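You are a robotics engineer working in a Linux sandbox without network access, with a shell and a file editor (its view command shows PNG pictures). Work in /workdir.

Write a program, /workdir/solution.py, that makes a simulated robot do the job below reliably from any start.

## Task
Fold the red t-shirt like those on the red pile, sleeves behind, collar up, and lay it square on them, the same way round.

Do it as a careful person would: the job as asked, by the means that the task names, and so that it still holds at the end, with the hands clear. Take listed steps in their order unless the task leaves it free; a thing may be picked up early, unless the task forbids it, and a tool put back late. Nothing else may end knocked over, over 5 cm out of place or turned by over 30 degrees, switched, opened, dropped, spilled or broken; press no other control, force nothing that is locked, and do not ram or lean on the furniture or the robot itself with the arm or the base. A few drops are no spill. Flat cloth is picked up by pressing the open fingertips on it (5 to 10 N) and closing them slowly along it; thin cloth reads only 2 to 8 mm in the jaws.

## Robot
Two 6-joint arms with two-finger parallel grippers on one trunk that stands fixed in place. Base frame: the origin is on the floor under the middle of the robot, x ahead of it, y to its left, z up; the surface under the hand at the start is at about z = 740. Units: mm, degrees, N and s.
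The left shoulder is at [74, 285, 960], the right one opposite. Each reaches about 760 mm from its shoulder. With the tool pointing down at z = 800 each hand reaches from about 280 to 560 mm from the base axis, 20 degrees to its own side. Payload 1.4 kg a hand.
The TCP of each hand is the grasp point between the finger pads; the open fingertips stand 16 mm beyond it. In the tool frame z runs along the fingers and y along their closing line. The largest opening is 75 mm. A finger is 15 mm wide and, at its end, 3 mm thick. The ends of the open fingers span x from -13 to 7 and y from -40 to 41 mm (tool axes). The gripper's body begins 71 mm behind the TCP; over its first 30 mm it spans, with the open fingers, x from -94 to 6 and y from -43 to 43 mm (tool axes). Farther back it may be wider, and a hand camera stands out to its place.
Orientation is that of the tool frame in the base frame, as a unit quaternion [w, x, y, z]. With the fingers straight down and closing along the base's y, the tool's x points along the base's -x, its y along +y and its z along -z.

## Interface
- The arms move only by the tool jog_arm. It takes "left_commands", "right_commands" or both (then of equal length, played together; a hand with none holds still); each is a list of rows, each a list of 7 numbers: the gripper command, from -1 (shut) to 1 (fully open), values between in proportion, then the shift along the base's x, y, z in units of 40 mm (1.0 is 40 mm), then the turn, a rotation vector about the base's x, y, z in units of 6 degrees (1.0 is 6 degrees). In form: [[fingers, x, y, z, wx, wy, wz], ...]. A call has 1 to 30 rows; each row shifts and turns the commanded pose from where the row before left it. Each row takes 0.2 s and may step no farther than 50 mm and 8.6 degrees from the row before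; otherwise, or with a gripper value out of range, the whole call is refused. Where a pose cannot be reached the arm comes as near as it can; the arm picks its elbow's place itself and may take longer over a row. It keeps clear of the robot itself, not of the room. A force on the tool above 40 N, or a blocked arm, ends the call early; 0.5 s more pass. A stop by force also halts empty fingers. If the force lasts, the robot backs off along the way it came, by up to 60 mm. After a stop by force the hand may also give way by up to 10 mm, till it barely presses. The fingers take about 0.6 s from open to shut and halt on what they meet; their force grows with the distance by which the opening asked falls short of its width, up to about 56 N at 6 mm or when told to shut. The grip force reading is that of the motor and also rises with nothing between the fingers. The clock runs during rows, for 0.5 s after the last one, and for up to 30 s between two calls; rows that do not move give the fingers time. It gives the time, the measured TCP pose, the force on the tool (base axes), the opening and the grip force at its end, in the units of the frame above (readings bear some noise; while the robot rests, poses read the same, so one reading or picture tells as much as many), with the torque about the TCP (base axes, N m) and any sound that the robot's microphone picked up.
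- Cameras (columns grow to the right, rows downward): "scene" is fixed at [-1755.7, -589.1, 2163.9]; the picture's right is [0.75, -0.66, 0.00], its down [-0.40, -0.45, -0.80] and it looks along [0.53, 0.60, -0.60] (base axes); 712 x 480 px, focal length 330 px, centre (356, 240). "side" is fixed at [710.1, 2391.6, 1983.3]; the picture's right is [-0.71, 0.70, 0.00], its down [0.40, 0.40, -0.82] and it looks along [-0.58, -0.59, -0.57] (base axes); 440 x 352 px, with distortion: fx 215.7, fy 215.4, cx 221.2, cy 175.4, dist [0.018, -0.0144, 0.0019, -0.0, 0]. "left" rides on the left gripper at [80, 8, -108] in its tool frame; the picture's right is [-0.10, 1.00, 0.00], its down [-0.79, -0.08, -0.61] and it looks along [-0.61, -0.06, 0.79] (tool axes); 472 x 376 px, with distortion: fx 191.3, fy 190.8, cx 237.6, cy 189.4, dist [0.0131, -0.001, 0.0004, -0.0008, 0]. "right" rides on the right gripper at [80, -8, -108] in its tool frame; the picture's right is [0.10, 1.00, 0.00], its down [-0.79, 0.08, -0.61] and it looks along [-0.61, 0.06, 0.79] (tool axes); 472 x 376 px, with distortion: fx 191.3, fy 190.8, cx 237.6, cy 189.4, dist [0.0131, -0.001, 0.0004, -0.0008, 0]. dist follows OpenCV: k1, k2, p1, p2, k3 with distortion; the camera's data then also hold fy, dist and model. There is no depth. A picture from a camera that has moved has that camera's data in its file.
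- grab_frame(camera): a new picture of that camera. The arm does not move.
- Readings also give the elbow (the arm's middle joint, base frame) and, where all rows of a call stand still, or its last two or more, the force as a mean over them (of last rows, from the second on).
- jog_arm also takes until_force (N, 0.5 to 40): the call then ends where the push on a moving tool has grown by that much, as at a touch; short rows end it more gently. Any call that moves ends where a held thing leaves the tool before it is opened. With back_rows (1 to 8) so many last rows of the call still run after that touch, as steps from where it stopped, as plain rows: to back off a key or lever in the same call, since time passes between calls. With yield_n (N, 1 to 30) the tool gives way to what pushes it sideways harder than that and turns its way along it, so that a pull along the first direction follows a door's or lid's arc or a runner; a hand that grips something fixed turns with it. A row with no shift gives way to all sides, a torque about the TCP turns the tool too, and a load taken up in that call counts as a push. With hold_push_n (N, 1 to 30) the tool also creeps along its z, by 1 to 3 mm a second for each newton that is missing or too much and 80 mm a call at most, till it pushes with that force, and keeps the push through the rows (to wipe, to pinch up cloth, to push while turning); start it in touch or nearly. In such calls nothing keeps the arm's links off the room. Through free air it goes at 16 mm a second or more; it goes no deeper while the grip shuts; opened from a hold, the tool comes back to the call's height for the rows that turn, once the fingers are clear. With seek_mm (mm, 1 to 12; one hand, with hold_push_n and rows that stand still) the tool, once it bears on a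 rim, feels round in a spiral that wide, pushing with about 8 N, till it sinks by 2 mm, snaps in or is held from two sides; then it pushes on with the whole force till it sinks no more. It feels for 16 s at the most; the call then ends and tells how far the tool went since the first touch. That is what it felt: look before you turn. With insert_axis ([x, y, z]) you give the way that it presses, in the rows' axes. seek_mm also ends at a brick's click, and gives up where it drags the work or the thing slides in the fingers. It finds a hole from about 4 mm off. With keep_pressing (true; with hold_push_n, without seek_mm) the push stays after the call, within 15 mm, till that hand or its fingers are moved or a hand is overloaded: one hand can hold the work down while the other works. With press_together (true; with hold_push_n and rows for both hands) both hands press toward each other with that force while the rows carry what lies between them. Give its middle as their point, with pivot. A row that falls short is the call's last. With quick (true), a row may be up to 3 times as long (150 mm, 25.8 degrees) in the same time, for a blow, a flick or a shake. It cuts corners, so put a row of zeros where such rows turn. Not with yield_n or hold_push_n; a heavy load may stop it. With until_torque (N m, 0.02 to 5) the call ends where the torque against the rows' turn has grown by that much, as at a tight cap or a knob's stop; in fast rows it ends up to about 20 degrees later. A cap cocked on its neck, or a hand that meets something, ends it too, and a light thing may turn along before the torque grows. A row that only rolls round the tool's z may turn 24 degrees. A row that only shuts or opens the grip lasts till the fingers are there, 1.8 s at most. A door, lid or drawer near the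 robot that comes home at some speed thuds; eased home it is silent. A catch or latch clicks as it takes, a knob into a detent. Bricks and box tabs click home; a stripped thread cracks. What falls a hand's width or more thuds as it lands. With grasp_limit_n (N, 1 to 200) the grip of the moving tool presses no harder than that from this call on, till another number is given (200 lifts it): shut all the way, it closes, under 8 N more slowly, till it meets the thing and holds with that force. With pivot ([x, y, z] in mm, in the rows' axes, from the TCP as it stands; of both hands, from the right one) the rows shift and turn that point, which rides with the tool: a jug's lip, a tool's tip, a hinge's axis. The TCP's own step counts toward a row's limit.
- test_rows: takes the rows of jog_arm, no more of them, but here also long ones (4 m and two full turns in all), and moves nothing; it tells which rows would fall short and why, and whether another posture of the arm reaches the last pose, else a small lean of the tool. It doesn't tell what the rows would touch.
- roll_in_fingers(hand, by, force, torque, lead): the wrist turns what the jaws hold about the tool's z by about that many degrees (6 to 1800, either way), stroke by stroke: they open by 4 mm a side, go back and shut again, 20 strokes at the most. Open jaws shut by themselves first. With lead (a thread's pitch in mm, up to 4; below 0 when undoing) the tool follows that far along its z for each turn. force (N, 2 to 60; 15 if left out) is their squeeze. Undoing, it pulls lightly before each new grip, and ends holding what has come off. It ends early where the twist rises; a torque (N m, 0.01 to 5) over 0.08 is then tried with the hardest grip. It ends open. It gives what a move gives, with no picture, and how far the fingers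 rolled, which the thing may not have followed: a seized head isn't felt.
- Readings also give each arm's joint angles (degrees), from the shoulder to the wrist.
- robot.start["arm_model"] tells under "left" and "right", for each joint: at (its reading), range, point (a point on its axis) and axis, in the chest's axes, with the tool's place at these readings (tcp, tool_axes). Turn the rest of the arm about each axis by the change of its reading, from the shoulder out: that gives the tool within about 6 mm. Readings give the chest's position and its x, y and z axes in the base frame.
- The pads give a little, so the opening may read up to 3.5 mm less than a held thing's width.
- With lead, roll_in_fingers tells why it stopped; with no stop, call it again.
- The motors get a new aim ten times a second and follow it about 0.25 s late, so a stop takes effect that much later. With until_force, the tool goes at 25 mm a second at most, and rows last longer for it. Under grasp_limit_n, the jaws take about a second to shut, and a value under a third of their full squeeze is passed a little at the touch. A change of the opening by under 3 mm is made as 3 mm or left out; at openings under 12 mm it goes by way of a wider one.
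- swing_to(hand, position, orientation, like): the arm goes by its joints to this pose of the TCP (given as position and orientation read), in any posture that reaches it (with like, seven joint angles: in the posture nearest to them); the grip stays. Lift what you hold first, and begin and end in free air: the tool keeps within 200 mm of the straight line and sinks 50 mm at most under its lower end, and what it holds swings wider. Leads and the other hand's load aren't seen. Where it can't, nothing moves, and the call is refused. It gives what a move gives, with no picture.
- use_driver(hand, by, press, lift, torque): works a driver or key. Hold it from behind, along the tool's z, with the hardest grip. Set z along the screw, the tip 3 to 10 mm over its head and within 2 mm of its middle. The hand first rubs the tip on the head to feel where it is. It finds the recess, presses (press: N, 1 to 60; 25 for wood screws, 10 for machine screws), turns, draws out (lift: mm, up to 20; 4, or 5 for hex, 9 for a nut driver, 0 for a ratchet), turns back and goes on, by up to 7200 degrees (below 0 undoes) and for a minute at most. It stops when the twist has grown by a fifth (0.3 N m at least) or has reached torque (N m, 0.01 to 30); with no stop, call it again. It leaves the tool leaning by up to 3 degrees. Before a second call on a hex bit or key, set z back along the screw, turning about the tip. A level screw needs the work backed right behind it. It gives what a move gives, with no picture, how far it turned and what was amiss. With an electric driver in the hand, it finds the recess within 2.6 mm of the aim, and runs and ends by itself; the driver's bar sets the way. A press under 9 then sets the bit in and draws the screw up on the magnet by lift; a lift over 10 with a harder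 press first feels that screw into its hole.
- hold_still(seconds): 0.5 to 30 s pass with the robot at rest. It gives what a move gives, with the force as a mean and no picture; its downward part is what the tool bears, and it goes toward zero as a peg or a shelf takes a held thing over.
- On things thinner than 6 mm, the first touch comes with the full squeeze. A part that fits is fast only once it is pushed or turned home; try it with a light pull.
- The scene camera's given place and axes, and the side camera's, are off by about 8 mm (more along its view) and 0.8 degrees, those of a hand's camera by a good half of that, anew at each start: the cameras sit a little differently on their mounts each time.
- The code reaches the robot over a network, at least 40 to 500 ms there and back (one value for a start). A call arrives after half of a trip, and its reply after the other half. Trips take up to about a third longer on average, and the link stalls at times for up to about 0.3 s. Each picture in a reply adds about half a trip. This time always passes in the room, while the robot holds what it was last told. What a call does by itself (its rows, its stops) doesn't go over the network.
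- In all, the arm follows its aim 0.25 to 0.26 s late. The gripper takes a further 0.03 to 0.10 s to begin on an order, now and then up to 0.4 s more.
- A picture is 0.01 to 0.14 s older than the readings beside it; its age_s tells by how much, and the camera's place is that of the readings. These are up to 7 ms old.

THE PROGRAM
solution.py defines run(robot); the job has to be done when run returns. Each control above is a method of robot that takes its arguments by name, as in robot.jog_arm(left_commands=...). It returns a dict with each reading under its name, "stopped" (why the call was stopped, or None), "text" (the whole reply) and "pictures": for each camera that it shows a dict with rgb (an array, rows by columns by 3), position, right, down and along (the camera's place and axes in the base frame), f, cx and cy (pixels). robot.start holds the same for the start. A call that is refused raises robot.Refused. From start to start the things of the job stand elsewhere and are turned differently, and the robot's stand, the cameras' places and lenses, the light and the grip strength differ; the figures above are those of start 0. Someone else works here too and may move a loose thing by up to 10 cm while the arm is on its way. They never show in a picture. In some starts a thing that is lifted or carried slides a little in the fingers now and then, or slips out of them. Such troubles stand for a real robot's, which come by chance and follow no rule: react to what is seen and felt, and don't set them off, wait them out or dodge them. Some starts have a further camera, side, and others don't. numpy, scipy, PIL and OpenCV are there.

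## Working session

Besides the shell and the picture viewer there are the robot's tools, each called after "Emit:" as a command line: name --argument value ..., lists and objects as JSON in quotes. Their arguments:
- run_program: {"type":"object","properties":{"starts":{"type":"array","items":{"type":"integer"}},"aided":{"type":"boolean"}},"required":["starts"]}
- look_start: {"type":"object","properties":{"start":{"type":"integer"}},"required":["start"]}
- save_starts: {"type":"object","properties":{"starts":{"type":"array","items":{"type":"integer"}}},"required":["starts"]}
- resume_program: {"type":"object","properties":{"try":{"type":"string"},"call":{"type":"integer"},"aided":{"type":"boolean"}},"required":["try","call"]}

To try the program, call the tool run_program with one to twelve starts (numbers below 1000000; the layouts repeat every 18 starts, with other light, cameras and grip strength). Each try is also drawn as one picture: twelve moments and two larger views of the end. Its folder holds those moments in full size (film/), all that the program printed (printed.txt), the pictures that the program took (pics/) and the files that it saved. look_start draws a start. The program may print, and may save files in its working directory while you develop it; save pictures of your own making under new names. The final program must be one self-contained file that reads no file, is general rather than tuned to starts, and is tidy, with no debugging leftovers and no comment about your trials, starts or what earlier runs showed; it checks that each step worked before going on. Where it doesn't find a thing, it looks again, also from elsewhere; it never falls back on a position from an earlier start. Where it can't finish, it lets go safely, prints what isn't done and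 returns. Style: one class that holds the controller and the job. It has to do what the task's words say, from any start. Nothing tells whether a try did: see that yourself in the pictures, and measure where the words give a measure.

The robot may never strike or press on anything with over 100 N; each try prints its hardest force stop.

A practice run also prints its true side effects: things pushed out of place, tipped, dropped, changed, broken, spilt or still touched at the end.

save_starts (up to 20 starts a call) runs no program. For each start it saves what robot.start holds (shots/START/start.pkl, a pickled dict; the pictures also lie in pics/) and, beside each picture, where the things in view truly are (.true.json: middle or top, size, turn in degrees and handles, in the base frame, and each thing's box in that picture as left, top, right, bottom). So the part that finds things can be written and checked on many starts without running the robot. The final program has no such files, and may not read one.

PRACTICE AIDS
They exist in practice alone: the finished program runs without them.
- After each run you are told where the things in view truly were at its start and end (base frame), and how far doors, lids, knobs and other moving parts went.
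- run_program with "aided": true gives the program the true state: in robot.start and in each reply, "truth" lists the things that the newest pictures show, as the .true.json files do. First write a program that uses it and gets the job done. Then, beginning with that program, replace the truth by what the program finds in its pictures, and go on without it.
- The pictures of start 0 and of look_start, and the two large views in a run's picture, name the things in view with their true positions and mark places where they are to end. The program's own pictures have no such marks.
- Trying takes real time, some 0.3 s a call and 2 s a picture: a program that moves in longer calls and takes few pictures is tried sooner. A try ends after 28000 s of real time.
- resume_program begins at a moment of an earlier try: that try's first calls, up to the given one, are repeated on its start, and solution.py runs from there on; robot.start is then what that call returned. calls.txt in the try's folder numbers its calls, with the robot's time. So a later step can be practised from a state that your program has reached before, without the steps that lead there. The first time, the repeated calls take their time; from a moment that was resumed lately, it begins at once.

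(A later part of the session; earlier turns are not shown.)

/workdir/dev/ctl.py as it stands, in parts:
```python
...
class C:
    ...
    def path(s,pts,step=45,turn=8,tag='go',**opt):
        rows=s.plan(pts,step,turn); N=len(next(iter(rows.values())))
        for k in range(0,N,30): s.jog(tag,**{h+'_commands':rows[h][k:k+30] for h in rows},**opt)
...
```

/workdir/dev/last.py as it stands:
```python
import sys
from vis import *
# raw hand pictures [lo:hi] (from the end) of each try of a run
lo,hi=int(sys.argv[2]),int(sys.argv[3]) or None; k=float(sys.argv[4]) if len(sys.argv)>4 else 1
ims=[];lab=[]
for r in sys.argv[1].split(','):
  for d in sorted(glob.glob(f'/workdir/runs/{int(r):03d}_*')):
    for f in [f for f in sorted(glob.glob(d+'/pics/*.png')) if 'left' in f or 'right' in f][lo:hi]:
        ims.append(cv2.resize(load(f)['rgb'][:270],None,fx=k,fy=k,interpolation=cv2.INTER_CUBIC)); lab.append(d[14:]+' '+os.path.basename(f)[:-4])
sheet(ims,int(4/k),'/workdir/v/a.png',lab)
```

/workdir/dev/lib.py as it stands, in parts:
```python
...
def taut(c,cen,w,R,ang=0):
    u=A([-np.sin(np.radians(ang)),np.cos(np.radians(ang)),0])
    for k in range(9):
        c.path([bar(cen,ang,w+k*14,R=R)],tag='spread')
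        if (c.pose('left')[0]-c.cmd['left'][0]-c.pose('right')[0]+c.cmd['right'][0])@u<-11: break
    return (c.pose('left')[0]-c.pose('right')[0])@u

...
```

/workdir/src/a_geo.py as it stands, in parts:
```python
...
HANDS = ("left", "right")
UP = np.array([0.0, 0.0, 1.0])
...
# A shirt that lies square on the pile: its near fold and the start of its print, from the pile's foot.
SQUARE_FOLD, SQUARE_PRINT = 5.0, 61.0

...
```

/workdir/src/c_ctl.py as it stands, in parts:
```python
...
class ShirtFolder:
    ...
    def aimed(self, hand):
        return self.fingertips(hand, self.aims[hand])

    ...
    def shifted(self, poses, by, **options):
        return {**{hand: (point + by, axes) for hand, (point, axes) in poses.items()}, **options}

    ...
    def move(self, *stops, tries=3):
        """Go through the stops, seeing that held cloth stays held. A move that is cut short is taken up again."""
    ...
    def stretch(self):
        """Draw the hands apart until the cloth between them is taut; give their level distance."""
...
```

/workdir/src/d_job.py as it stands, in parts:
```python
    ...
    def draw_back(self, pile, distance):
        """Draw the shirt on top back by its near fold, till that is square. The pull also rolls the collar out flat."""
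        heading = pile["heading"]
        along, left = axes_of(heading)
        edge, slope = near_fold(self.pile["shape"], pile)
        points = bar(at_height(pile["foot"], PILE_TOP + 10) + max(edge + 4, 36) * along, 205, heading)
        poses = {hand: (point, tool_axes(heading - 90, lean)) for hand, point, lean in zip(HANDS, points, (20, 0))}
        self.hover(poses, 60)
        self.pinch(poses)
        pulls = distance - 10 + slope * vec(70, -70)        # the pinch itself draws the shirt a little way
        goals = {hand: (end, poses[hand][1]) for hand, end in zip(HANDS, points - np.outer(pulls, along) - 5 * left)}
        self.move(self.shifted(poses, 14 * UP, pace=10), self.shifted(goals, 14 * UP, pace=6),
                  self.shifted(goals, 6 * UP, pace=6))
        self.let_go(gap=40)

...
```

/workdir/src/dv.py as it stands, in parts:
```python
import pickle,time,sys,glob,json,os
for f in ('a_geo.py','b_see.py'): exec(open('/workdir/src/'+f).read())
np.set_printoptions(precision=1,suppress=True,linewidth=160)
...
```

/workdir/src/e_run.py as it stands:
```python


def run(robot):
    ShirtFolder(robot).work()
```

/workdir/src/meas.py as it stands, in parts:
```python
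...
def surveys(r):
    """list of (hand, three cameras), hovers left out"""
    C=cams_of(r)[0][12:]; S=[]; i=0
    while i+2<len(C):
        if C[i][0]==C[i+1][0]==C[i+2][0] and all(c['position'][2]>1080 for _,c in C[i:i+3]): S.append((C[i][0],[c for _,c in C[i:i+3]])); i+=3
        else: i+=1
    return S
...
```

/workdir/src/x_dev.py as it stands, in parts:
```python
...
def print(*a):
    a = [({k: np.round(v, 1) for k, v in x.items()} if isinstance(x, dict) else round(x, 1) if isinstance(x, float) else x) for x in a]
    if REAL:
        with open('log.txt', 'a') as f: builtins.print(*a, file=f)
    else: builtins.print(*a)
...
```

```bash
cd /workdir/src; sed -i 's/^sheet.*$/&/' last.py; cat last.py zoom.py fake_cfg.py; sed -n 1,56p fake.py
```

```text
from show import *
def after(run,tag):
    n=pickle.load(open(run+f'/state_{tag}.pkl','rb'))['n']
    v=sorted(glob.glob(run+'/view*.pkl'))
    return [p for p in v if int(p[-7:-4])>=n][0]
if __name__=='__main__':
    runs=[r for a in sys.argv[1:] for r in sorted(glob.glob(f'/workdir/runs/{a}*')) if os.path.exists(r+'/state_laid.pkl')]
    show([after(r,'laid') for r in runs],4,(190,720),(-420,40),1.0,'/workdir/v/a.png')
    runs=[r for r in runs if os.path.exists(r+'/state_pushed.pkl')]
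    if runs: show([after(r,'pushed') for r in runs],2,(200,720),(-380,560),1.3,'/workdir/v/b.png')
from dv import *
ims=[];labs=[]
def persp(c,centre,size=420,f=None,fov=430):
    # virtual camera at the same place, looking at the centre, base x pointing up
    z=unit(centre-c['position']); d=np.linalg.norm(centre-c['position']); r=unit(np.cross(z,vec(1,0,0.5))); dn=np.cross(z,r)
    g=(np.arange(size)/size-.5)*fov
    P=centre+g[None,:,None]*r+g[:,None,None]*dn
    im=np.clip(sample(c,cv2.cvtColor(c['rgb'],cv2.COLOR_RGB2RGBA).astype('f4'),P)[...,:3],0,255)
    b=cv2.GaussianBlur(im,(0,0),12); return np.clip(im+1.0*(im-b),0,255).astype('u1')
if __name__=='__main__':
  for a in sys.argv[2:]:
    for p in sorted(glob.glob('/workdir/runs/'+a+'.pkl')):
        cams,z,o,T=pickle.load(open(p,'rb'))
        ce=at_height(o['area'].mean(0),z) if o and 'area' in o else vec(450,-200,790)
        for i,c in enumerate(cams): ims.append(persp(c,ce,560,fov=520)); labs.append(p.split('runs/')[-1]+f' {i}')
  sheet(ims,int(sys.argv[1]),'/workdir/v/a.png',labs)
f=Fake(int(sys.argv[1])); pile,heap=scene(f); stage=[]
G['red_shapes']=lambda c,z,*a:[placed(*pile,PILE),heap if not stage else stage[-1]]
G['fit_errors']=lambda c,d,s:s*0
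Dev.picture=lambda s,h:{'position':s.aimed(h)[0],'right':UP,'down':UP,'along':UP}
Dev.calibrate=ShirtFolder.calibrate; G['still_there']=lambda *a:True
G['stage_of']=lambda s:['heap','spread','halved'][len(stage)]
def wrap(name,after):
    o=getattr(ShirtFolder,name)
    def w(s,*a): print('--',name,round(f.t)); r=o(s,*a); after(s,*a); return r
    setattr(Dev,name,w)
wrap('spread_out',lambda s,h,y:stage.append(placed(vec(207,y,0),0,[(0,-222),(520,-222),(520,222),(0,222)],335)))
wrap('fold_hem',lambda s,sh:stage.append(placed(vec(274,250,0),-5,HALF)))
wrap('push',lambda s,tr,tu,c:pile.__setitem__(slice(0,2),[middle_of(s.pile)+tr-184*axes_of(s.pile['heading']+tu)[0],s.pile['heading']+tu]))
wrap('pinch_side',lambda *a:0); wrap('fold_onto_pile',lambda *a:0)
o=ShirtFolder.pose
def pose(s,h,p,y,l=0):
    r=o(s,h,p,y,l); got=s.fingertips(h,s.solve(h,*r))[0]
    if not s.reaches(h,*r): print('  unreachable',h,I(p),I(got-p))
    return r
Dev.pose=pose
Dev.stretch=lambda s:np.linalg.norm(s.aimed('left')[0]-s.aimed('right')[0])+12
t=time.time(); G['run'](f); print('sim',round(f.t),'cpu',round(time.time()-t))
# offline dry run: follows the rows exactly, fakes the shapes and reports clearances
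import sys,pickle,json,glob,os
os.environ['S']=sys.argv[1]
G={}; exec(open('/workdir/solution.py').read(),G); globals().update({k:v for k,v in G.items() if k not in('__name__','print')})
A=np.array
def segd(p,q,r,s):
    t=np.linspace(0,1,9)[:,None]; a=p+(q-p)*t; b=r+(s-r)*t
    return np.linalg.norm(a[:,None]-b[None],axis=2).min()
def caps(arm,q):
    p,R,P,Ax=forward(arm,q)
    return [(P[0],P[1],45),(P[1],P[2],42),(P[2],P[3],42),(P[3],p+R@A([-44,0,-150]),45),(p+R@A([-44,0,-150]),p+R@A([-44,0,-85]),50),(p+R@A([-30,0,-70]),p,22),(p+R@A([0,0,-130]),p+R@A([80,0,-115]),28)]
def clear(arms,q):
    c={h:caps(arms[h],q[h]) for h in HANDS}
    aa,i,j=min((segd(a,b,u,v)-r-t+(18 if 6 in (i,j) else 0),i,j) for i,(a,b,r) in enumerate(c['left']) for j,(u,v,t) in enumerate(c['right']))
    N='base upper fore wrist body finger cam'.split()
    if aa<38: print('     tight',round(aa),N[i],N[j],*[I(forward(arms[h],q[h])[0])+I([np.degrees(np.arccos(-forward(arms[h],q[h])[1][2,2]))]) for h in HANDS])
    bd=1e9;tb=1e9
    for h in HANDS:
        for a,b,r in c[h][2:]:
            P=a+(b-a)*np.linspace(0,1,5)[:,None]
            bd=min(bd,np.linalg.norm(P-np.clip(P,[-100,-420,830],[110,420,900]),axis=1).min()-r)
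        for a,b,r in (c[h][4],c[h][6]): tb=min(tb,min(a[2],b[2])-r-740)
    return aa,bd,tb
class Fake:
    Refused=KeyError
    def __init__(s,n):
        s.start=pickle.load(open(f'/workdir/shots/{n}/start.pkl','rb')); s.L=dict(s.start); s.t=0
        s.arms={h:read_arm(s.start,h) for h in HANDS}; s.q={h:s.arms[h]['at'] for h in HANDS}; s.T={}
        for f in glob.glob(f'/workdir/shots/{n}/pics/*.true.json')+glob.glob(f'/workdir/shots/{n%18+18}/pics/*.true.json'):
            for t in json.load(open(f))['things']: s.T[(t['name'][0],t['centre'][2]>760 and 'neck' not in t)]=t
    def jog_arm(s,**kw):
        L=s.L=dict(s.L); worst=A([1e9]*3); n=len(kw.get('left_commands',kw.get('right_commands'))); assert n<=30; dq=0
        for i in range(n):
            for h in HANDS:
                if h+'_commands' not in kw: continue
                r=A(kw[h+'_commands'][i]); assert np.linalg.norm(r[1:4])*40<=50 and np.linalg.norm(r[4:])*6<=8.6 and abs(r[0])<=1,r
                p=A(L[h+'_position'])+40*r[1:4]; R=rotation(np.radians(6*r[4:]))@Rotation.from_quat(np.roll(L[h+'_orientation'],-1)).as_matrix()
                L[h+'_position']=list(p); L[h+'_orientation']=list(np.roll(Rotation.from_matrix(R).as_quat(),1)); L[h+'_gripper_width']=max(5,round((r[0]+1)*37.5,1))
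                q=inverse(s.arms[h],p,R,s.q[h]); dq=max(dq,np.abs(q-s.q[h]).max()); s.q[h]=q; L[h+'_joint angles']=list(np.insert(np.degrees(q),2,0))
            worst=np.minimum(worst,clear(s.arms,s.q))
        s.t+=n*.2+.5; L['time']=round(s.t,1); L['text']=''
        if n>1 and (os.environ.get('V') or worst[0]<45 or worst[1]<25 or dq>.3): print(f'[{n}: arm {worst[0]:.0f} body {worst[1]:.0f} table {worst[2]:.0f} dq {np.degrees(dq):.0f}]',*[I(L[h+'_position']) for h in HANDS])
        return L
def poly(P,prt=None):
    P=A(P,float); o=evenly(np.vstack([np.linspace(a,b,int(np.linalg.norm(a-b)/2)+1,endpoint=False) for a,b in zip(P,np.roll(P,-1,0))]))
    m=np.zeros(GRID.shape[:2],'u1'); cv2.fillPoly(m,[((P-GRID[0,0,:2])/CELL)[:,::-1].astype('i4')],1)
    return {'outline':o,'area':GRID[m>0][:,:2],'print':A([prt])+A([(a,b) for a in (-50,0,50) for b in range(-50,50)]+[(a,b) for a in range(-50,50) for b in (-50,50)]) if prt is not None else np.zeros((0,2))}
def placed(foot,h,P,prt=113): u,v=axes_of(h); return poly([(foot+a*u+b*v)[:2] for a,b in P],(foot+prt*u)[:2])
PILE=[(0,-136),(318,-136),(328,-82),(342,-69),(328,-40),(328,40),(342,69),(328,82),(318,136),(0,136)]
HALF=[(0,-222),(290,-222),(335,-82),(350,-69),(335,-40),(335,40),(350,69),(335,82),(290,222),(0,222)]
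def scene(f):
    t=f.T.get(('f',True),{'centre':[370,-538,769],'yaw':-91}); h=t['yaw']+90; k=A(f.T[('r',False)]['own_corners'])[:,:2]
    s=unit(k[1]-k[0]); n=A([s[1],-s[0]]); R=lambda a,b:k[0]+a*s+b*n
    return [at_height(t['centre'],0)-182*axes_of(h)[0],h],poly([R(0,0),R(180,25),R(370,0),R(380,70),R(500,60),R(540,330),R(470,330),R(-15,60)])
if __name__=='__main__':
    exec(open('fake_cfg.py').read())
```

```bash
cd /workdir/src; time python3 m2.py 049 050 | grep -v "^    pile"; grep -n "def stretch" -A12 c_ctl.py
```

```text
049_start128 pile [ 286.2 -184.9] -4.4
   after  134  140  139  139  135  134 | -134 -136 -135 -134 -132 -131 |  370  361  338  341  343 |  160    2  276 ahead 25 fold 23 -16
   after  137  139  136  134  130  126 | -143 -142 -139 -135 -133 -131 |  360  353  336  348  325 |  128   -0  282 ahead -1 fold 4 -0
049_start129 pile [ 291.9 -187.9] -4.3
   after  133  135  139  143  139  135 | -135 -133 -134 -127 -129 -136 |  347  349  343  362  339 |  178    8  279 ahead 44 fold 43 -5
   after  132  135  135  136  138  139 | -133 -132 -131 -132 -133 -131 |  347  370  351  366  337 |  132    3  272 ahead 4 fold 6 0
049_start130 pile [ 284.1 -188.4] -4.1
   after  132  135  137  137  136  134 | -134 -138 -134 -137 -141 -148 |  347  346  345  344  343 |  162  -10  286 ahead 28 fold 34 9
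   after  133  134  133  136  138  138 | -140 -139 -138 -137 -141 -143 |  331  346  334  353  343 |  134  -13  281 ahead 5 fold 13 10
049_start131 pile [ 288.4 -195.1] -5.4
   after  130  128  132  132  130  129 | -134 -139 -142 -137 -139 -147 |  357  351  344  354  343 |  166   -0  279 ahead 37 fold 43 18
   after  129  130  130  132  133  130 | -139 -140 -140 -135 -140 -138 |  331  342  329  343  322 |  126    1  273 ahead 3 fold 10 0
050_start132 pile [ 292.6 -190.1] -4.5
   after  133  140  140  138  137  135 | -136 -137 -136 -135 -138 -142 |  351  353  343  352  339 |  148   -0  283 ahead 22 fold 31 -0
   after  139  137  135  135  135  133 | -138 -137 -137 -138 -142 -141 |  337  345  328  338  320 |  116   -3  281 ahead -6 fold 6 -0
050_start133 pile [ 296.5 -192.2] -4.8
   after  130  128  132  134  135  135 | -135 -133 -133 -134 -137 -140 |  349  348  341  356  348 |  176   -3  275 ahead 37 fold 39 15
   after  130  130  131  132  135  136 | -138 -138 -137 -137 -141 -139 |  348  357  337  341  331 |  131   -4  276 ahead 0 fold 5 -3
050_start134 pile [ 288.7 -185. ] -4.4
   after  131  129  131  131  132  131 | -135 -140 -140 -136 -137 -143 |  348  355  353  346  339 |  163   -7  275 ahead 33 fold 38 1
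   after  130  129  128  129  131  130 | -143 -144 -144 -141 -146 -145 |  322  339  323  334  321 |  121   -9  277 ahead -6 fold 2 9
050_start135 pile [ 307.3 -191.3] -4.8
   after  131  131  132  133  134  133 | -134 -138 -136 -137 -140 -143 |  345  336  336  332  340 |  164   -0  277 ahead 29 fold 29 15
   after  131  130  128  131  134  136 | -143 -139 -140 -138 -141 -137 |  330  346  329  337  320 |  126   -2  279 ahead -3 fold 1 -0
258:    def stretch(self):
259-        """Draw the hands apart until the cloth between them is taut; give their level distance."""
260-        (left, left_axes), (right, right_axes) = (self.aimed(hand) for hand in HANDS)
261-        way = unit(at_height(left - right, 0))
262-        for extra in range(6, 50, 6):
263-            self.move({"left": (left + extra * way, left_axes), "right": (right - extra * way, right_axes)})
264-            if (self.lag("left") - self.lag("right")) @ way < -11:
265-                break
266-        return (self.fingertips("left")[0] - self.fingertips("right")[0]) @ way
267-
268-    def let_go(self, sweep=0 * UP, gap=24):
269-        """Open the fingers, slide them off the cloth by the sweep and draw them back."""
270-        poses, self.holding = {hand: self.aimed(hand) for hand in HANDS}, ()
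real	0m28.716s
user	0m42.714s
sys	0m10.609s
```

```bash
cd /workdir/src; mkdir -p old/v51; cp a_geo.py b_see.py c_ctl.py d_job.py e_run.py old/v51/; python3 - <<'E'
import re
def sub(f,a,b):
    s=open(f).read(); assert s.count(a)==1,(f,a,s.count(a)); open(f,'w').write(s.replace(a,b))
sub('a_geo.py','SQUARE_FOLD, SQUARE_PRINT = 5.0, 61.0','SQUARE_FOLD, SQUARE_PRINT = 0.0, 56.0')
sub('c_ctl.py','''    def stretch(self):
        """Draw the hands apart until the cloth between them is taut; give their level distance."""''','''    def stretch(self, most=48):
        """Draw the hands apart, each by this much at most, until the cloth is taut; give their level distance."""''')
sub('c_ctl.py','for extra in range(6, 50, 6):','for extra in range(6, most + 1, 6):')
sub('d_job.py','''        self.move(self.shifted(poses, 14 * UP, pace=10), self.shifted(goals, 14 * UP, pace=6),
                  self.shifted(goals, 6 * UP, pace=6))
''','''        self.move(self.shifted(poses, 14 * UP, pace=10), self.shifted(goals, 14 * UP, pace=6))
        self.stretch(most=18)
        self.move(self.shifted({hand: self.aimed(hand) for hand in HANDS}, -8 * UP, pace=6))
''')
sub('d_job.py','''"""Draw the shirt on top back by its near fold, till that is square. The pull also rolls the collar out flat."""''','''"""Draw the shirt on top back by its near fold, till that is square and taut. This also rolls the collar out."""''')
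E
sh /workdir/mkfinal; python3 undefined.py | grep -v "unused local"; awk 'length>120' ../solution.py; diff ../solution.py old/solution_051.py; cp ../solution.py old/solution_052.py
```

```text
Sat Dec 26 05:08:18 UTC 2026
unused globals {'run'}
missing attrs set()
unused {'__init__', 'work'}
48c48
< SQUARE_FOLD, SQUARE_PRINT = 0.0, 56.0
---
> SQUARE_FOLD, SQUARE_PRINT = 5.0, 61.0
763,764c763,764
<     def stretch(self, most=48):
<         """Draw the hands apart, each by this much at most, until the cloth is taut; give their level distance."""
---
>     def stretch(self):
>         """Draw the hands apart until the cloth between them is taut; give their level distance."""
767c767
<         for extra in range(6, most + 1, 6):
---
>         for extra in range(6, 50, 6):
1003c1003
<         """Draw the shirt on top back by its near fold, till that is square and taut. This also rolls the collar out."""
---
>         """Draw the shirt on top back by its near fold, till that is square. The pull also rolls the collar out flat."""
1013,1015c1013,1014
<         self.move(self.shifted(poses, 14 * UP, pace=10), self.shifted(goals, 14 * UP, pace=6))
<         self.stretch(most=18)
<         self.move(self.shifted({hand: self.aimed(hand) for hand in HANDS}, -8 * UP, pace=6))
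---
>         self.move(self.shifted(poses, 14 * UP, pace=10), self.shifted(goals, 14 * UP, pace=6),
>                   self.shifted(goals, 6 * UP, pace=6))
```

Emit:
run_program --starts '[140,141,142,143]'

```text
start 140: the program ran to its end; ended at 342 s after 173 calls; force stops 0; side effects: none; picture: runs/052_start140/film.png
truly, at the start (base frame, mm): red t-shirt middle [429.0, -25.0, 756.0], its own corners (two of the hem, then the upper outer ends) [[533.0, 351.0, 743.0], [575.0, -16.0, 742.0], [539.0, -140.0, 741.0], [452.0, -189.0, 741.0]], the middle of its top edge [237.0, -171.0, 746.0], 33% lying open; folded red t-shirt middle [426.0, -471.0, 769.0], turned -86.0 degrees; folded red t-shirt middle [430.0, -464.0, 749.0], turned -89.0 degrees
truly, at the end (base frame, mm): red t-shirt middle [412.0, -475.0, 790.0], its own corners (two of the hem, then the upper outer ends) [[549.0, -436.0, 785.0], [529.0, -518.0, 793.0], [448.0, -416.0, 797.0], [505.0, -524.0, 782.0]], the middle of its top edge [590.0, -473.0, 781.0], 29% lying open; folded red t-shirt middle [442.0, -464.0, 769.0], turned -87.0 degrees; folded red t-shirt middle [442.0, -460.0, 749.0], turned -87.0 degrees

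start 141: the program ran to its end; ended at 487 s after 199 calls; force stops 0; side effects: none; picture: runs/052_start141/film.png
truly, at the start (base frame, mm): red t-shirt middle [387.0, -48.0, 756.0], its own corners (two of the hem, then the upper outer ends) [[406.0, 342.0, 743.0], [527.0, -7.0, 742.0], [519.0, -136.0, 741.0], [446.0, -203.0, 741.0]], the middle of its top edge [232.0, -233.0, 746.0], 33% lying open; folded red t-shirt middle [477.0, -548.0, 769.0], turned -86.0 degrees; folded red t-shirt middle [481.0, -541.0, 749.0], turned -89.0 degrees
truly, at the end (base frame, mm): red t-shirt middle [466.0, -555.0, 791.0], its own corners (two of the hem, then the upper outer ends) [[588.0, -539.0, 783.0], [586.0, -601.0, 803.0], [535.0, -537.0, 797.0], [541.0, -606.0, 780.0]], the middle of its top edge [648.0, -550.0, 788.0], 29% lying open; folded red t-shirt middle [487.0, -545.0, 769.0], turned -87.0 degrees; folded red t-shirt middle [489.0, -541.0, 749.0], turned -87.0 degrees

start 142: the program ran to its end; ended at 352 s after 171 calls; force stops 0; side effects: none; picture: runs/052_start142/film.png
truly, at the start (base frame, mm): red t-shirt middle [400.0, -3.0, 756.0], its own corners (two of the hem, then the upper outer ends) [[330.0, 381.0, 743.0], [527.0, 69.0, 742.0], [549.0, -59.0, 741.0], [492.0, -140.0, 741.0]], the middle of its top edge [291.0, -218.0, 746.0], 33% lying open; folded red t-shirt middle [399.0, -439.0, 769.0], turned -95.0 degrees; folded red t-shirt middle [404.0, -442.0, 749.0], turned -97.0 degrees
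truly, at the end (base frame, mm): red t-shirt middle [386.0, -450.0, 791.0], its own corners (two of the hem, then the upper outer ends) [[551.0, -418.0, 781.0], [521.0, -489.0, 781.0], [449.0, -419.0, 799.0], [451.0, -486.0, 780.0]], the middle of its top edge [554.0, -463.0, 781.0], 28% lying open; folded red t-shirt middle [411.0, -439.0, 769.0], turned -95.0 degrees; folded red t-shirt middle [413.0, -444.0, 749.0], turned -96.0 degrees

start 143: the program ran to its end; ended at 332 s after 156 calls; force stops 0; side effects: none; picture: runs/052_start143/film.png
truly, at the start (base frame, mm): red t-shirt middle [473.0, 101.0, 756.0], its own corners (two of the hem, then the upper outer ends) [[453.0, 490.0, 743.0], [608.0, 156.0, 742.0], [613.0, 26.0, 741.0], [547.0, -47.0, 741.0]], the middle of its top edge [337.0, -98.0, 746.0], 33% lying open; folded red t-shirt middle [491.0, -362.0, 769.0], turned -86.0 degrees; folded red t-shirt middle [495.0, -355.0, 749.0], turned -89.0 degrees
truly, at the end (base frame, mm): red t-shirt middle [468.0, -361.0, 790.0], its own corners (two of the hem, then the upper outer ends) [[557.0, -361.0, 786.0], [597.0, -445.0, 785.0], [538.0, -312.0, 797.0], [568.0, -408.0, 786.0]], the middle of its top edge [657.0, -361.0, 781.0], 30% lying open; folded red t-shirt middle [498.0, -359.0, 769.0], turned -87.0 degrees; folded red t-shirt middle [502.0, -356.0, 749.0], turned -88.0 degrees
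```

```bash
cd /workdir/src; cat ../runs/052_start14*/printed.txt; python3 m2.py 052
```

```text
052_start140 pile [ 290.8 -194.1] -4.7
    pile  215  220  225  230  136  136 | -136 -134 -133 -134 -134 -134 |  328  340  333  343  331 |  116    0  365
   after  130  130  131  131  130  128 | -135 -138 -137 -134 -135 -138 |  353  358  368  364  342 |  168   -0  269 ahead 36 fold 32 17
   after  130  130  130  131  132  131 | -149 -144 -140 -135 -134 -130 |  324  339  319  332  322 |  116   -3  281 ahead -5 fold -5 0
052_start141 pile [ 293.6 -189.1] -4.7
    pile  210  215  220  225  135  135 | -135 -133 -133 -135 -135 -134 |  325  340  332  341  328 |  116   -0  360
   after  131  135  137  137  136  134 | -135 -131 -134 -133 -137 -139 |  351  357  365  357  344 |  165    3  276 ahead 40 fold 38 3
   after  134  137  134  133  134  134 | -141 -139 -138 -136 -140 -131 |  333  348  329  339  327 |  121   -0  278 ahead -1 fold -1 -4
052_start142 pile [ 284.3 -185.5] -4.8
    pile  207  212  217  222  137  137 | -135 -134 -133 -134 -133 -134 |  328  345  336  344  331 |  119   -0  357
   after  132  131  134  136  136  133 | -133 -134 -134 -132 -138 -146 |  349  349  338  353  335 |  149   -1  282 ahead 32 fold 38 4
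   after  133  133  132  132  130  129 | -144 -145 -143 -141 -145 -140 |  323  329  314  332  312 |  113   -8  279 ahead -1 fold 7 16
052_start143 pile [ 292.2 -191.6] -4.5
    pile  213  217  222  227  230  137 | -135 -134 -133 -135 -133 -133 |  323  339  330  341  327 |  113   -0  365
   after  131  136  139  140  140  139 | -135 -133 -130 -128 -134 -139 |  337  345  342  341  363 |  180    6  279 ahead 52 fold 43 -12
   after  136  135  135  136  139  142 | -141 -133 -134 -137 -141 -136 |  325  339  322  332  324 |  118    2  283 ahead -7 fold -12 -13
```

View /workdir/v/a.png

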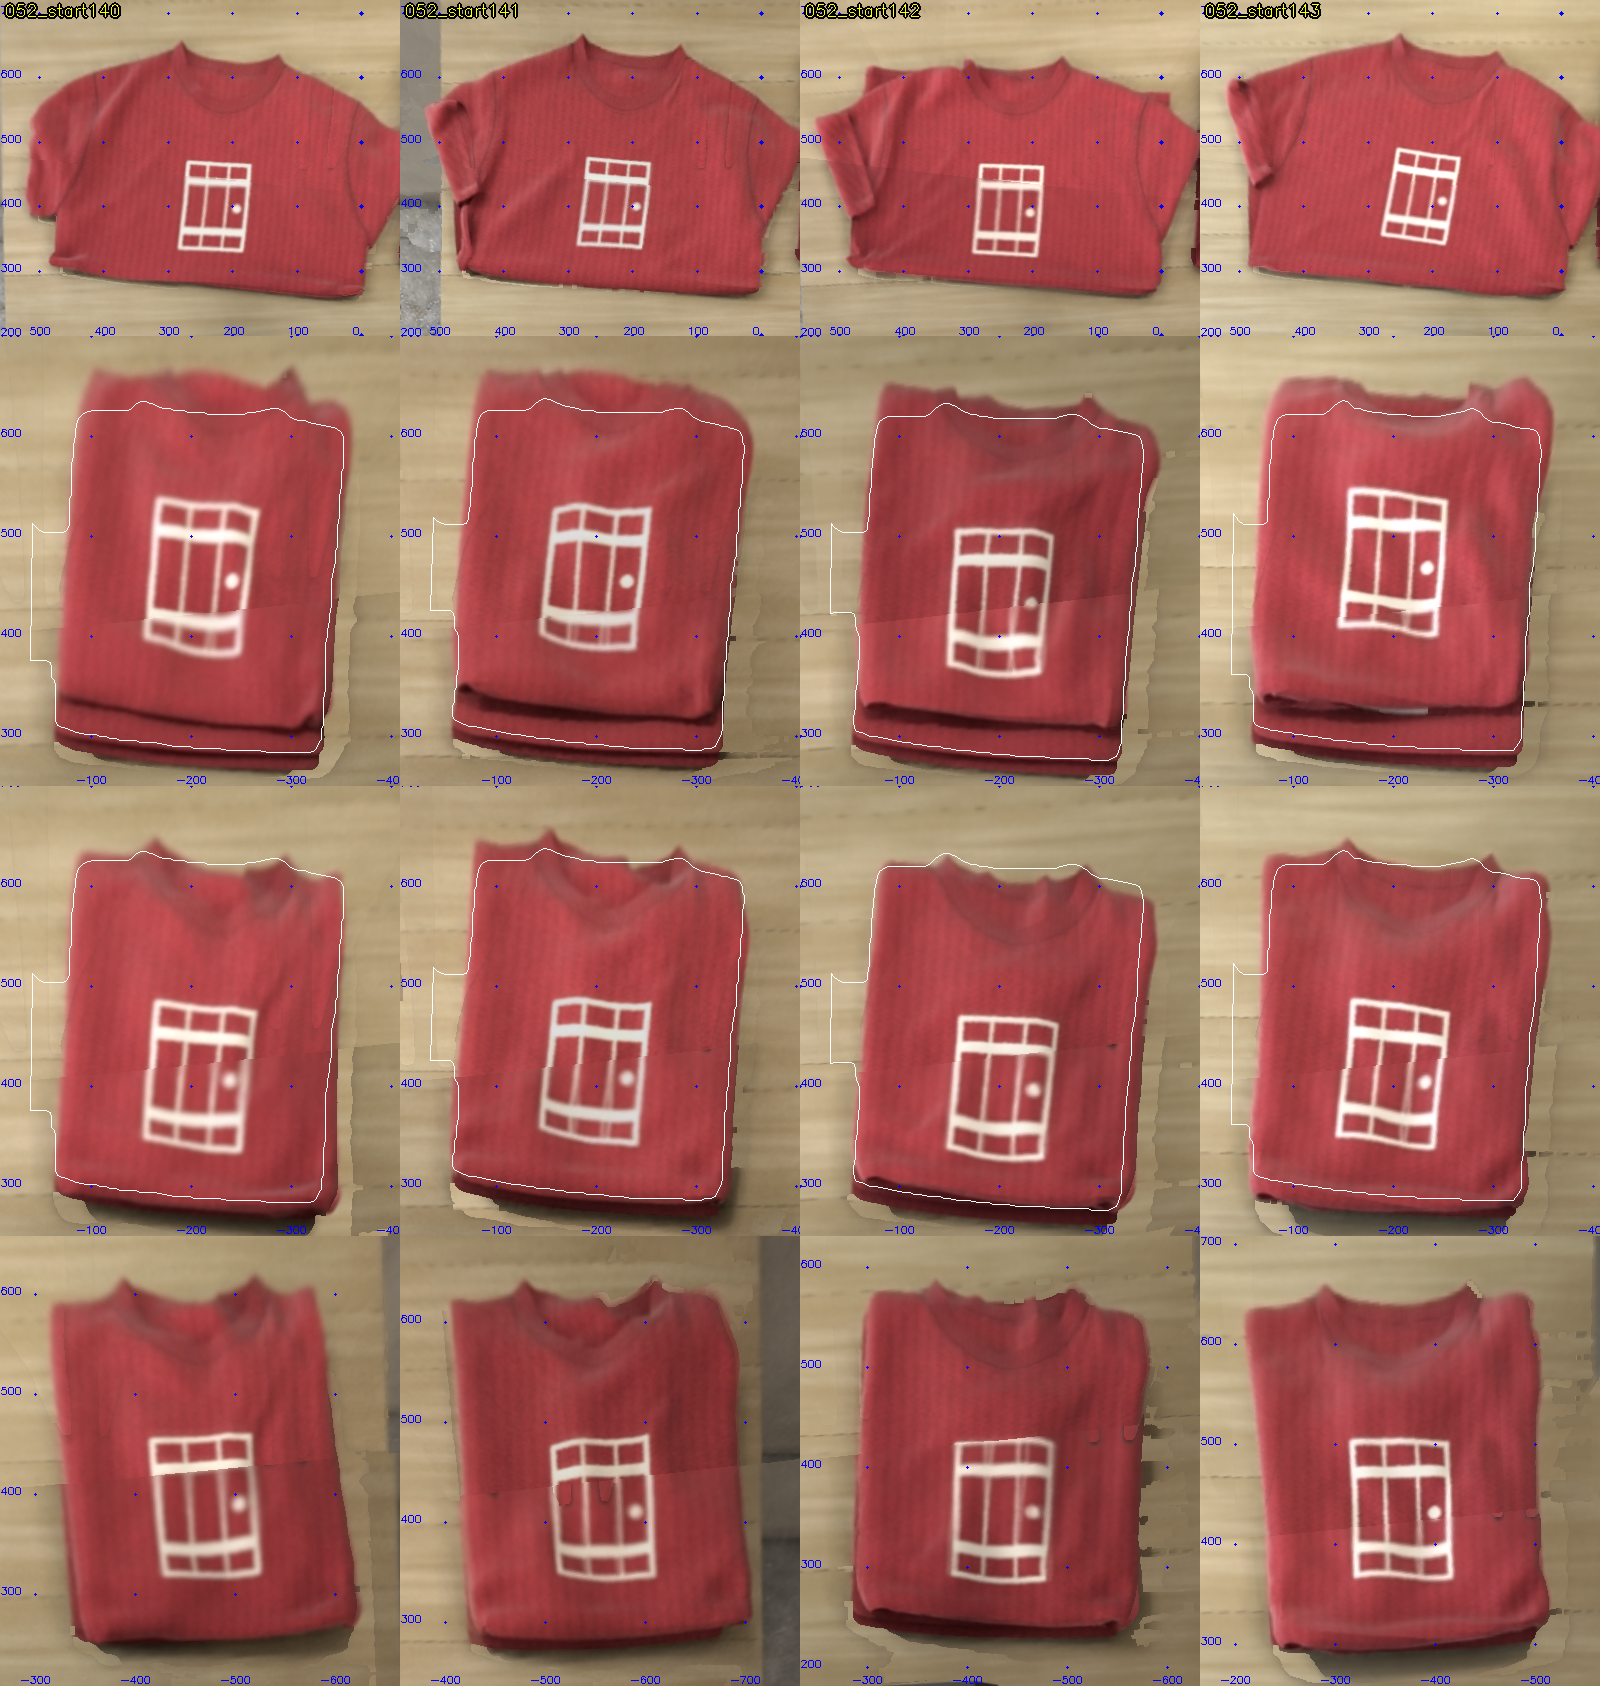

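View /workdir/runs/052_start141/film.png

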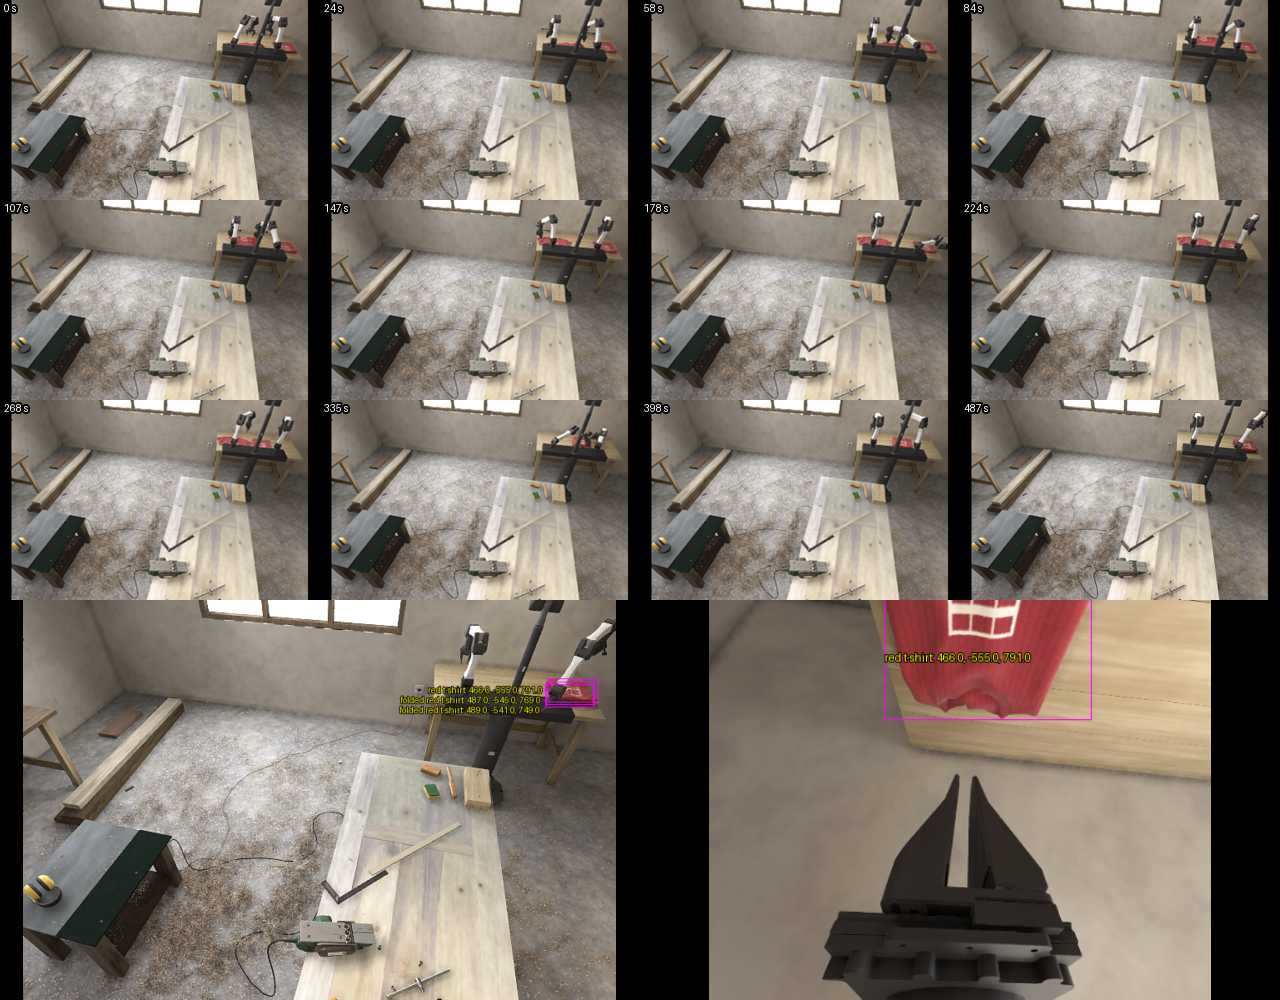

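```bash
cd /workdir/src; python3 - <<'E'
from meas import *
for r in sorted(glob.glob('/workdir/runs/052*')):
    S=surveys(r); print(os.path.basename(r), ' '.join(h[0] for h,_ in S), open(r+'/calls.txt').read().count('grab'))
E
awk '{d=$2-p; p=$2; if (d>11) print}' ../runs/052_start141/calls.txt | head -20
```

```text
052_start140 l l r r r l r r r r 48
052_start141 l l r r r r l r r r r r 54
052_start142 l l r r r l r r r r 48
052_start143 l l r r r l r r r 45
19 49.4 s jog_arm
52 138.3 s jog_arm
145 376.7 s jog_arm
```

Emit:
run_program --starts '[144,145,146,147]'

```text
start 144: the program ran to its end; ended at 391 s after 200 calls; force stops 0; side effects: none; picture: runs/053_start144/film.png
truly, at the start (base frame, mm): red t-shirt middle [386.0, -118.0, 756.0], its own corners (two of the hem, then the upper outer ends) [[383.0, 272.0, 743.0], [523.0, -69.0, 742.0], [523.0, -199.0, 741.0], [453.0, -269.0, 741.0]], the middle of its top edge [242.0, -311.0, 746.0], 33% lying open; folded red t-shirt middle [495.0, -555.0, 769.0], turned -88.0 degrees; folded red t-shirt middle [500.0, -550.0, 749.0], turned -90.0 degrees
truly, at the end (base frame, mm): red t-shirt middle [472.0, -554.0, 791.0], its own corners (two of the hem, then the upper outer ends) [[605.0, -507.0, 781.0], [583.0, -570.0, 786.0], [512.0, -516.0, 789.0], [548.0, -599.0, 780.0]], the middle of its top edge [653.0, -553.0, 781.0], 29% lying open; folded red t-shirt middle [505.0, -549.0, 769.0], turned -88.0 degrees; folded red t-shirt middle [506.0, -547.0, 749.0], turned -89.0 degrees

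start 145: the program ran to its end; ended at 357 s after 145 calls; force stops 0; side effects: none; picture: runs/053_start145/film.png
truly, at the start (base frame, mm): red t-shirt middle [389.0, 81.0, 756.0], its own corners (two of the hem, then the upper outer ends) [[336.0, 467.0, 743.0], [519.0, 147.0, 742.0], [535.0, 19.0, 741.0], [475.0, -60.0, 741.0]], the middle of its top edge [271.0, -129.0, 746.0], 32% lying open; folded red t-shirt middle [426.0, -353.0, 769.0], turned -98.0 degrees; folded red t-shirt middle [431.0, -353.0, 749.0], turned -100.0 degrees
truly, at the end (base frame, mm): red t-shirt middle [411.0, -349.0, 791.0], its own corners (two of the hem, then the upper outer ends) [[551.0, -330.0, 782.0], [536.0, -383.0, 784.0], [481.0, -322.0, 787.0], [458.0, -410.0, 780.0]], the middle of its top edge [594.0, -373.0, 781.0], 29% lying open; folded red t-shirt middle [435.0, -343.0, 769.0], turned -97.0 degrees; folded red t-shirt middle [438.0, -349.0, 749.0], turned -98.0 degrees

start 146: the program ran to its end; ended at 397 s after 199 calls; force stops 0; side effects: none; picture: runs/053_start146/film.png
truly, at the start (base frame, mm): red t-shirt middle [413.0, -25.0, 756.0], its own corners (two of the hem, then the upper outer ends) [[507.0, 354.0, 743.0], [558.0, -12.0, 742.0], [526.0, -137.0, 741.0], [441.0, -188.0, 741.0]], the middle of its top edge [225.0, -177.0, 746.0], 33% lying open; folded red t-shirt middle [370.0, -538.0, 769.0], turned -91.0 degrees; folded red t-shirt middle [375.0, -537.0, 749.0], turned -94.0 degrees
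truly, at the end (base frame, mm): red t-shirt middle [356.0, -535.0, 790.0], its own corners (two of the hem, then the upper outer ends) [[488.0, -504.0, 781.0], [474.0, -576.0, 782.0], [420.0, -510.0, 792.0], [402.0, -588.0, 780.0]], the middle of its top edge [546.0, -548.0, 781.0], 29% lying open; folded red t-shirt middle [393.0, -533.0, 769.0], turned -96.0 degrees; folded red t-shirt middle [393.0, -539.0, 749.0], turned -96.0 degrees

start 147: the program ran to its end; ended at 416 s after 185 calls; force stops 0; side effects: none; picture: runs/053_start147/film.png
truly, at the start (base frame, mm): red t-shirt middle [391.0, 7.0, 756.0], its own corners (two of the hem, then the upper outer ends) [[357.0, 395.0, 743.0], [524.0, 67.0, 742.0], [534.0, -62.0, 741.0], [470.0, -138.0, 741.0]], the middle of its top edge [263.0, -197.0, 746.0], 32% lying open; folded red t-shirt middle [464.0, -454.0, 769.0], turned -88.0 degrees; folded red t-shirt middle [470.0, -449.0, 749.0], turned -91.0 degrees
truly, at the end (base frame, mm): red t-shirt middle [443.0, -456.0, 790.0], its own corners (two of the hem, then the upper outer ends) [[580.0, -423.0, 781.0], [569.0, -492.0, 781.0], [495.0, -426.0, 788.0], [518.0, -462.0, 782.0]], the middle of its top edge [625.0, -447.0, 781.0], 29% lying open; folded red t-shirt middle [473.0, -453.0, 769.0], turned -89.0 degrees; folded red t-shirt middle [475.0, -452.0, 749.0], turned -90.0 degrees
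```

```bash
cd /workdir/src; cat ../runs/053_start14*/printed.txt; python3 m2.py 053
```

```text
053_start144 pile [ 292.7 -189.4] -4.7
    pile  211  215  220  225  229  136 | -133 -132 -132 -134 -134 -134 |  328  341  333  342  330 |  117   -0  363
   after  131  135  138  138  137  134 | -133 -132 -132 -131 -135 -139 |  354  366  360  354  349 |  178    1  277 ahead 45 fold 40 19
   after  134  137  137  141  143  143 | -143 -137 -130 -128 -126 -124 |  316  332  314  331  326 |  112    0  286 ahead -12 fold -10 -8
053_start145 pile [ 280.  -184.9] -3.8
    pile  206  209  213  217  221  137 | -135 -135 -134 -135 -135 -134 |  328  344  336  346  331 |  117    0  356
   after  132  133  133  133  133  132 | -134 -135 -134 -133 -132 -134 |  355  349  344  342  360 |  165   -2  268 ahead 42 fold 43 -10
   after  133  131  129  129  131  134 | -141 -140 -137 -138 -143 -140 |  333  348  328  344  334 |  112   -8  276 ahead -7 fold -5 9
053_start146 pile [ 276.4 -187.4] -4.3
    pile  208  213  217  222  226  134 | -134 -132 -133 -135 -136 -135 |  328  341  333  345  331 |  117    0  361
   after  148  149  147  143  143  140 | -134 -137 -133 -130 -130 -133 |  335  344  341  349  340 |  147    3  287 ahead 21 fold 22 -3
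   after  143  142  138  137  140  142 | -150 -145 -139 -132 -130 -127 |  319  334  321  341  338 |  111   -1  293 ahead -9 fold -3 -4
053_start147 pile [ 289.5 -187.9] -4.5
    pile  136  135  133  147  137  137 | -137 -135 -134 -135 -134 -134 |  324  338  332  341  328 |  116    0  283
   after  135  143  143  140  137  137 | -136 -136 -139 -135 -139 -142 |  354  342  341  355  339 |  156    3  285 ahead 31 fold 29 1
   after  143  142  140  138  137  136 | -143 -143 -140 -137 -140 -137 |  325  328  317  333  312 |  117    0  286 ahead -2 fold 1 0
```

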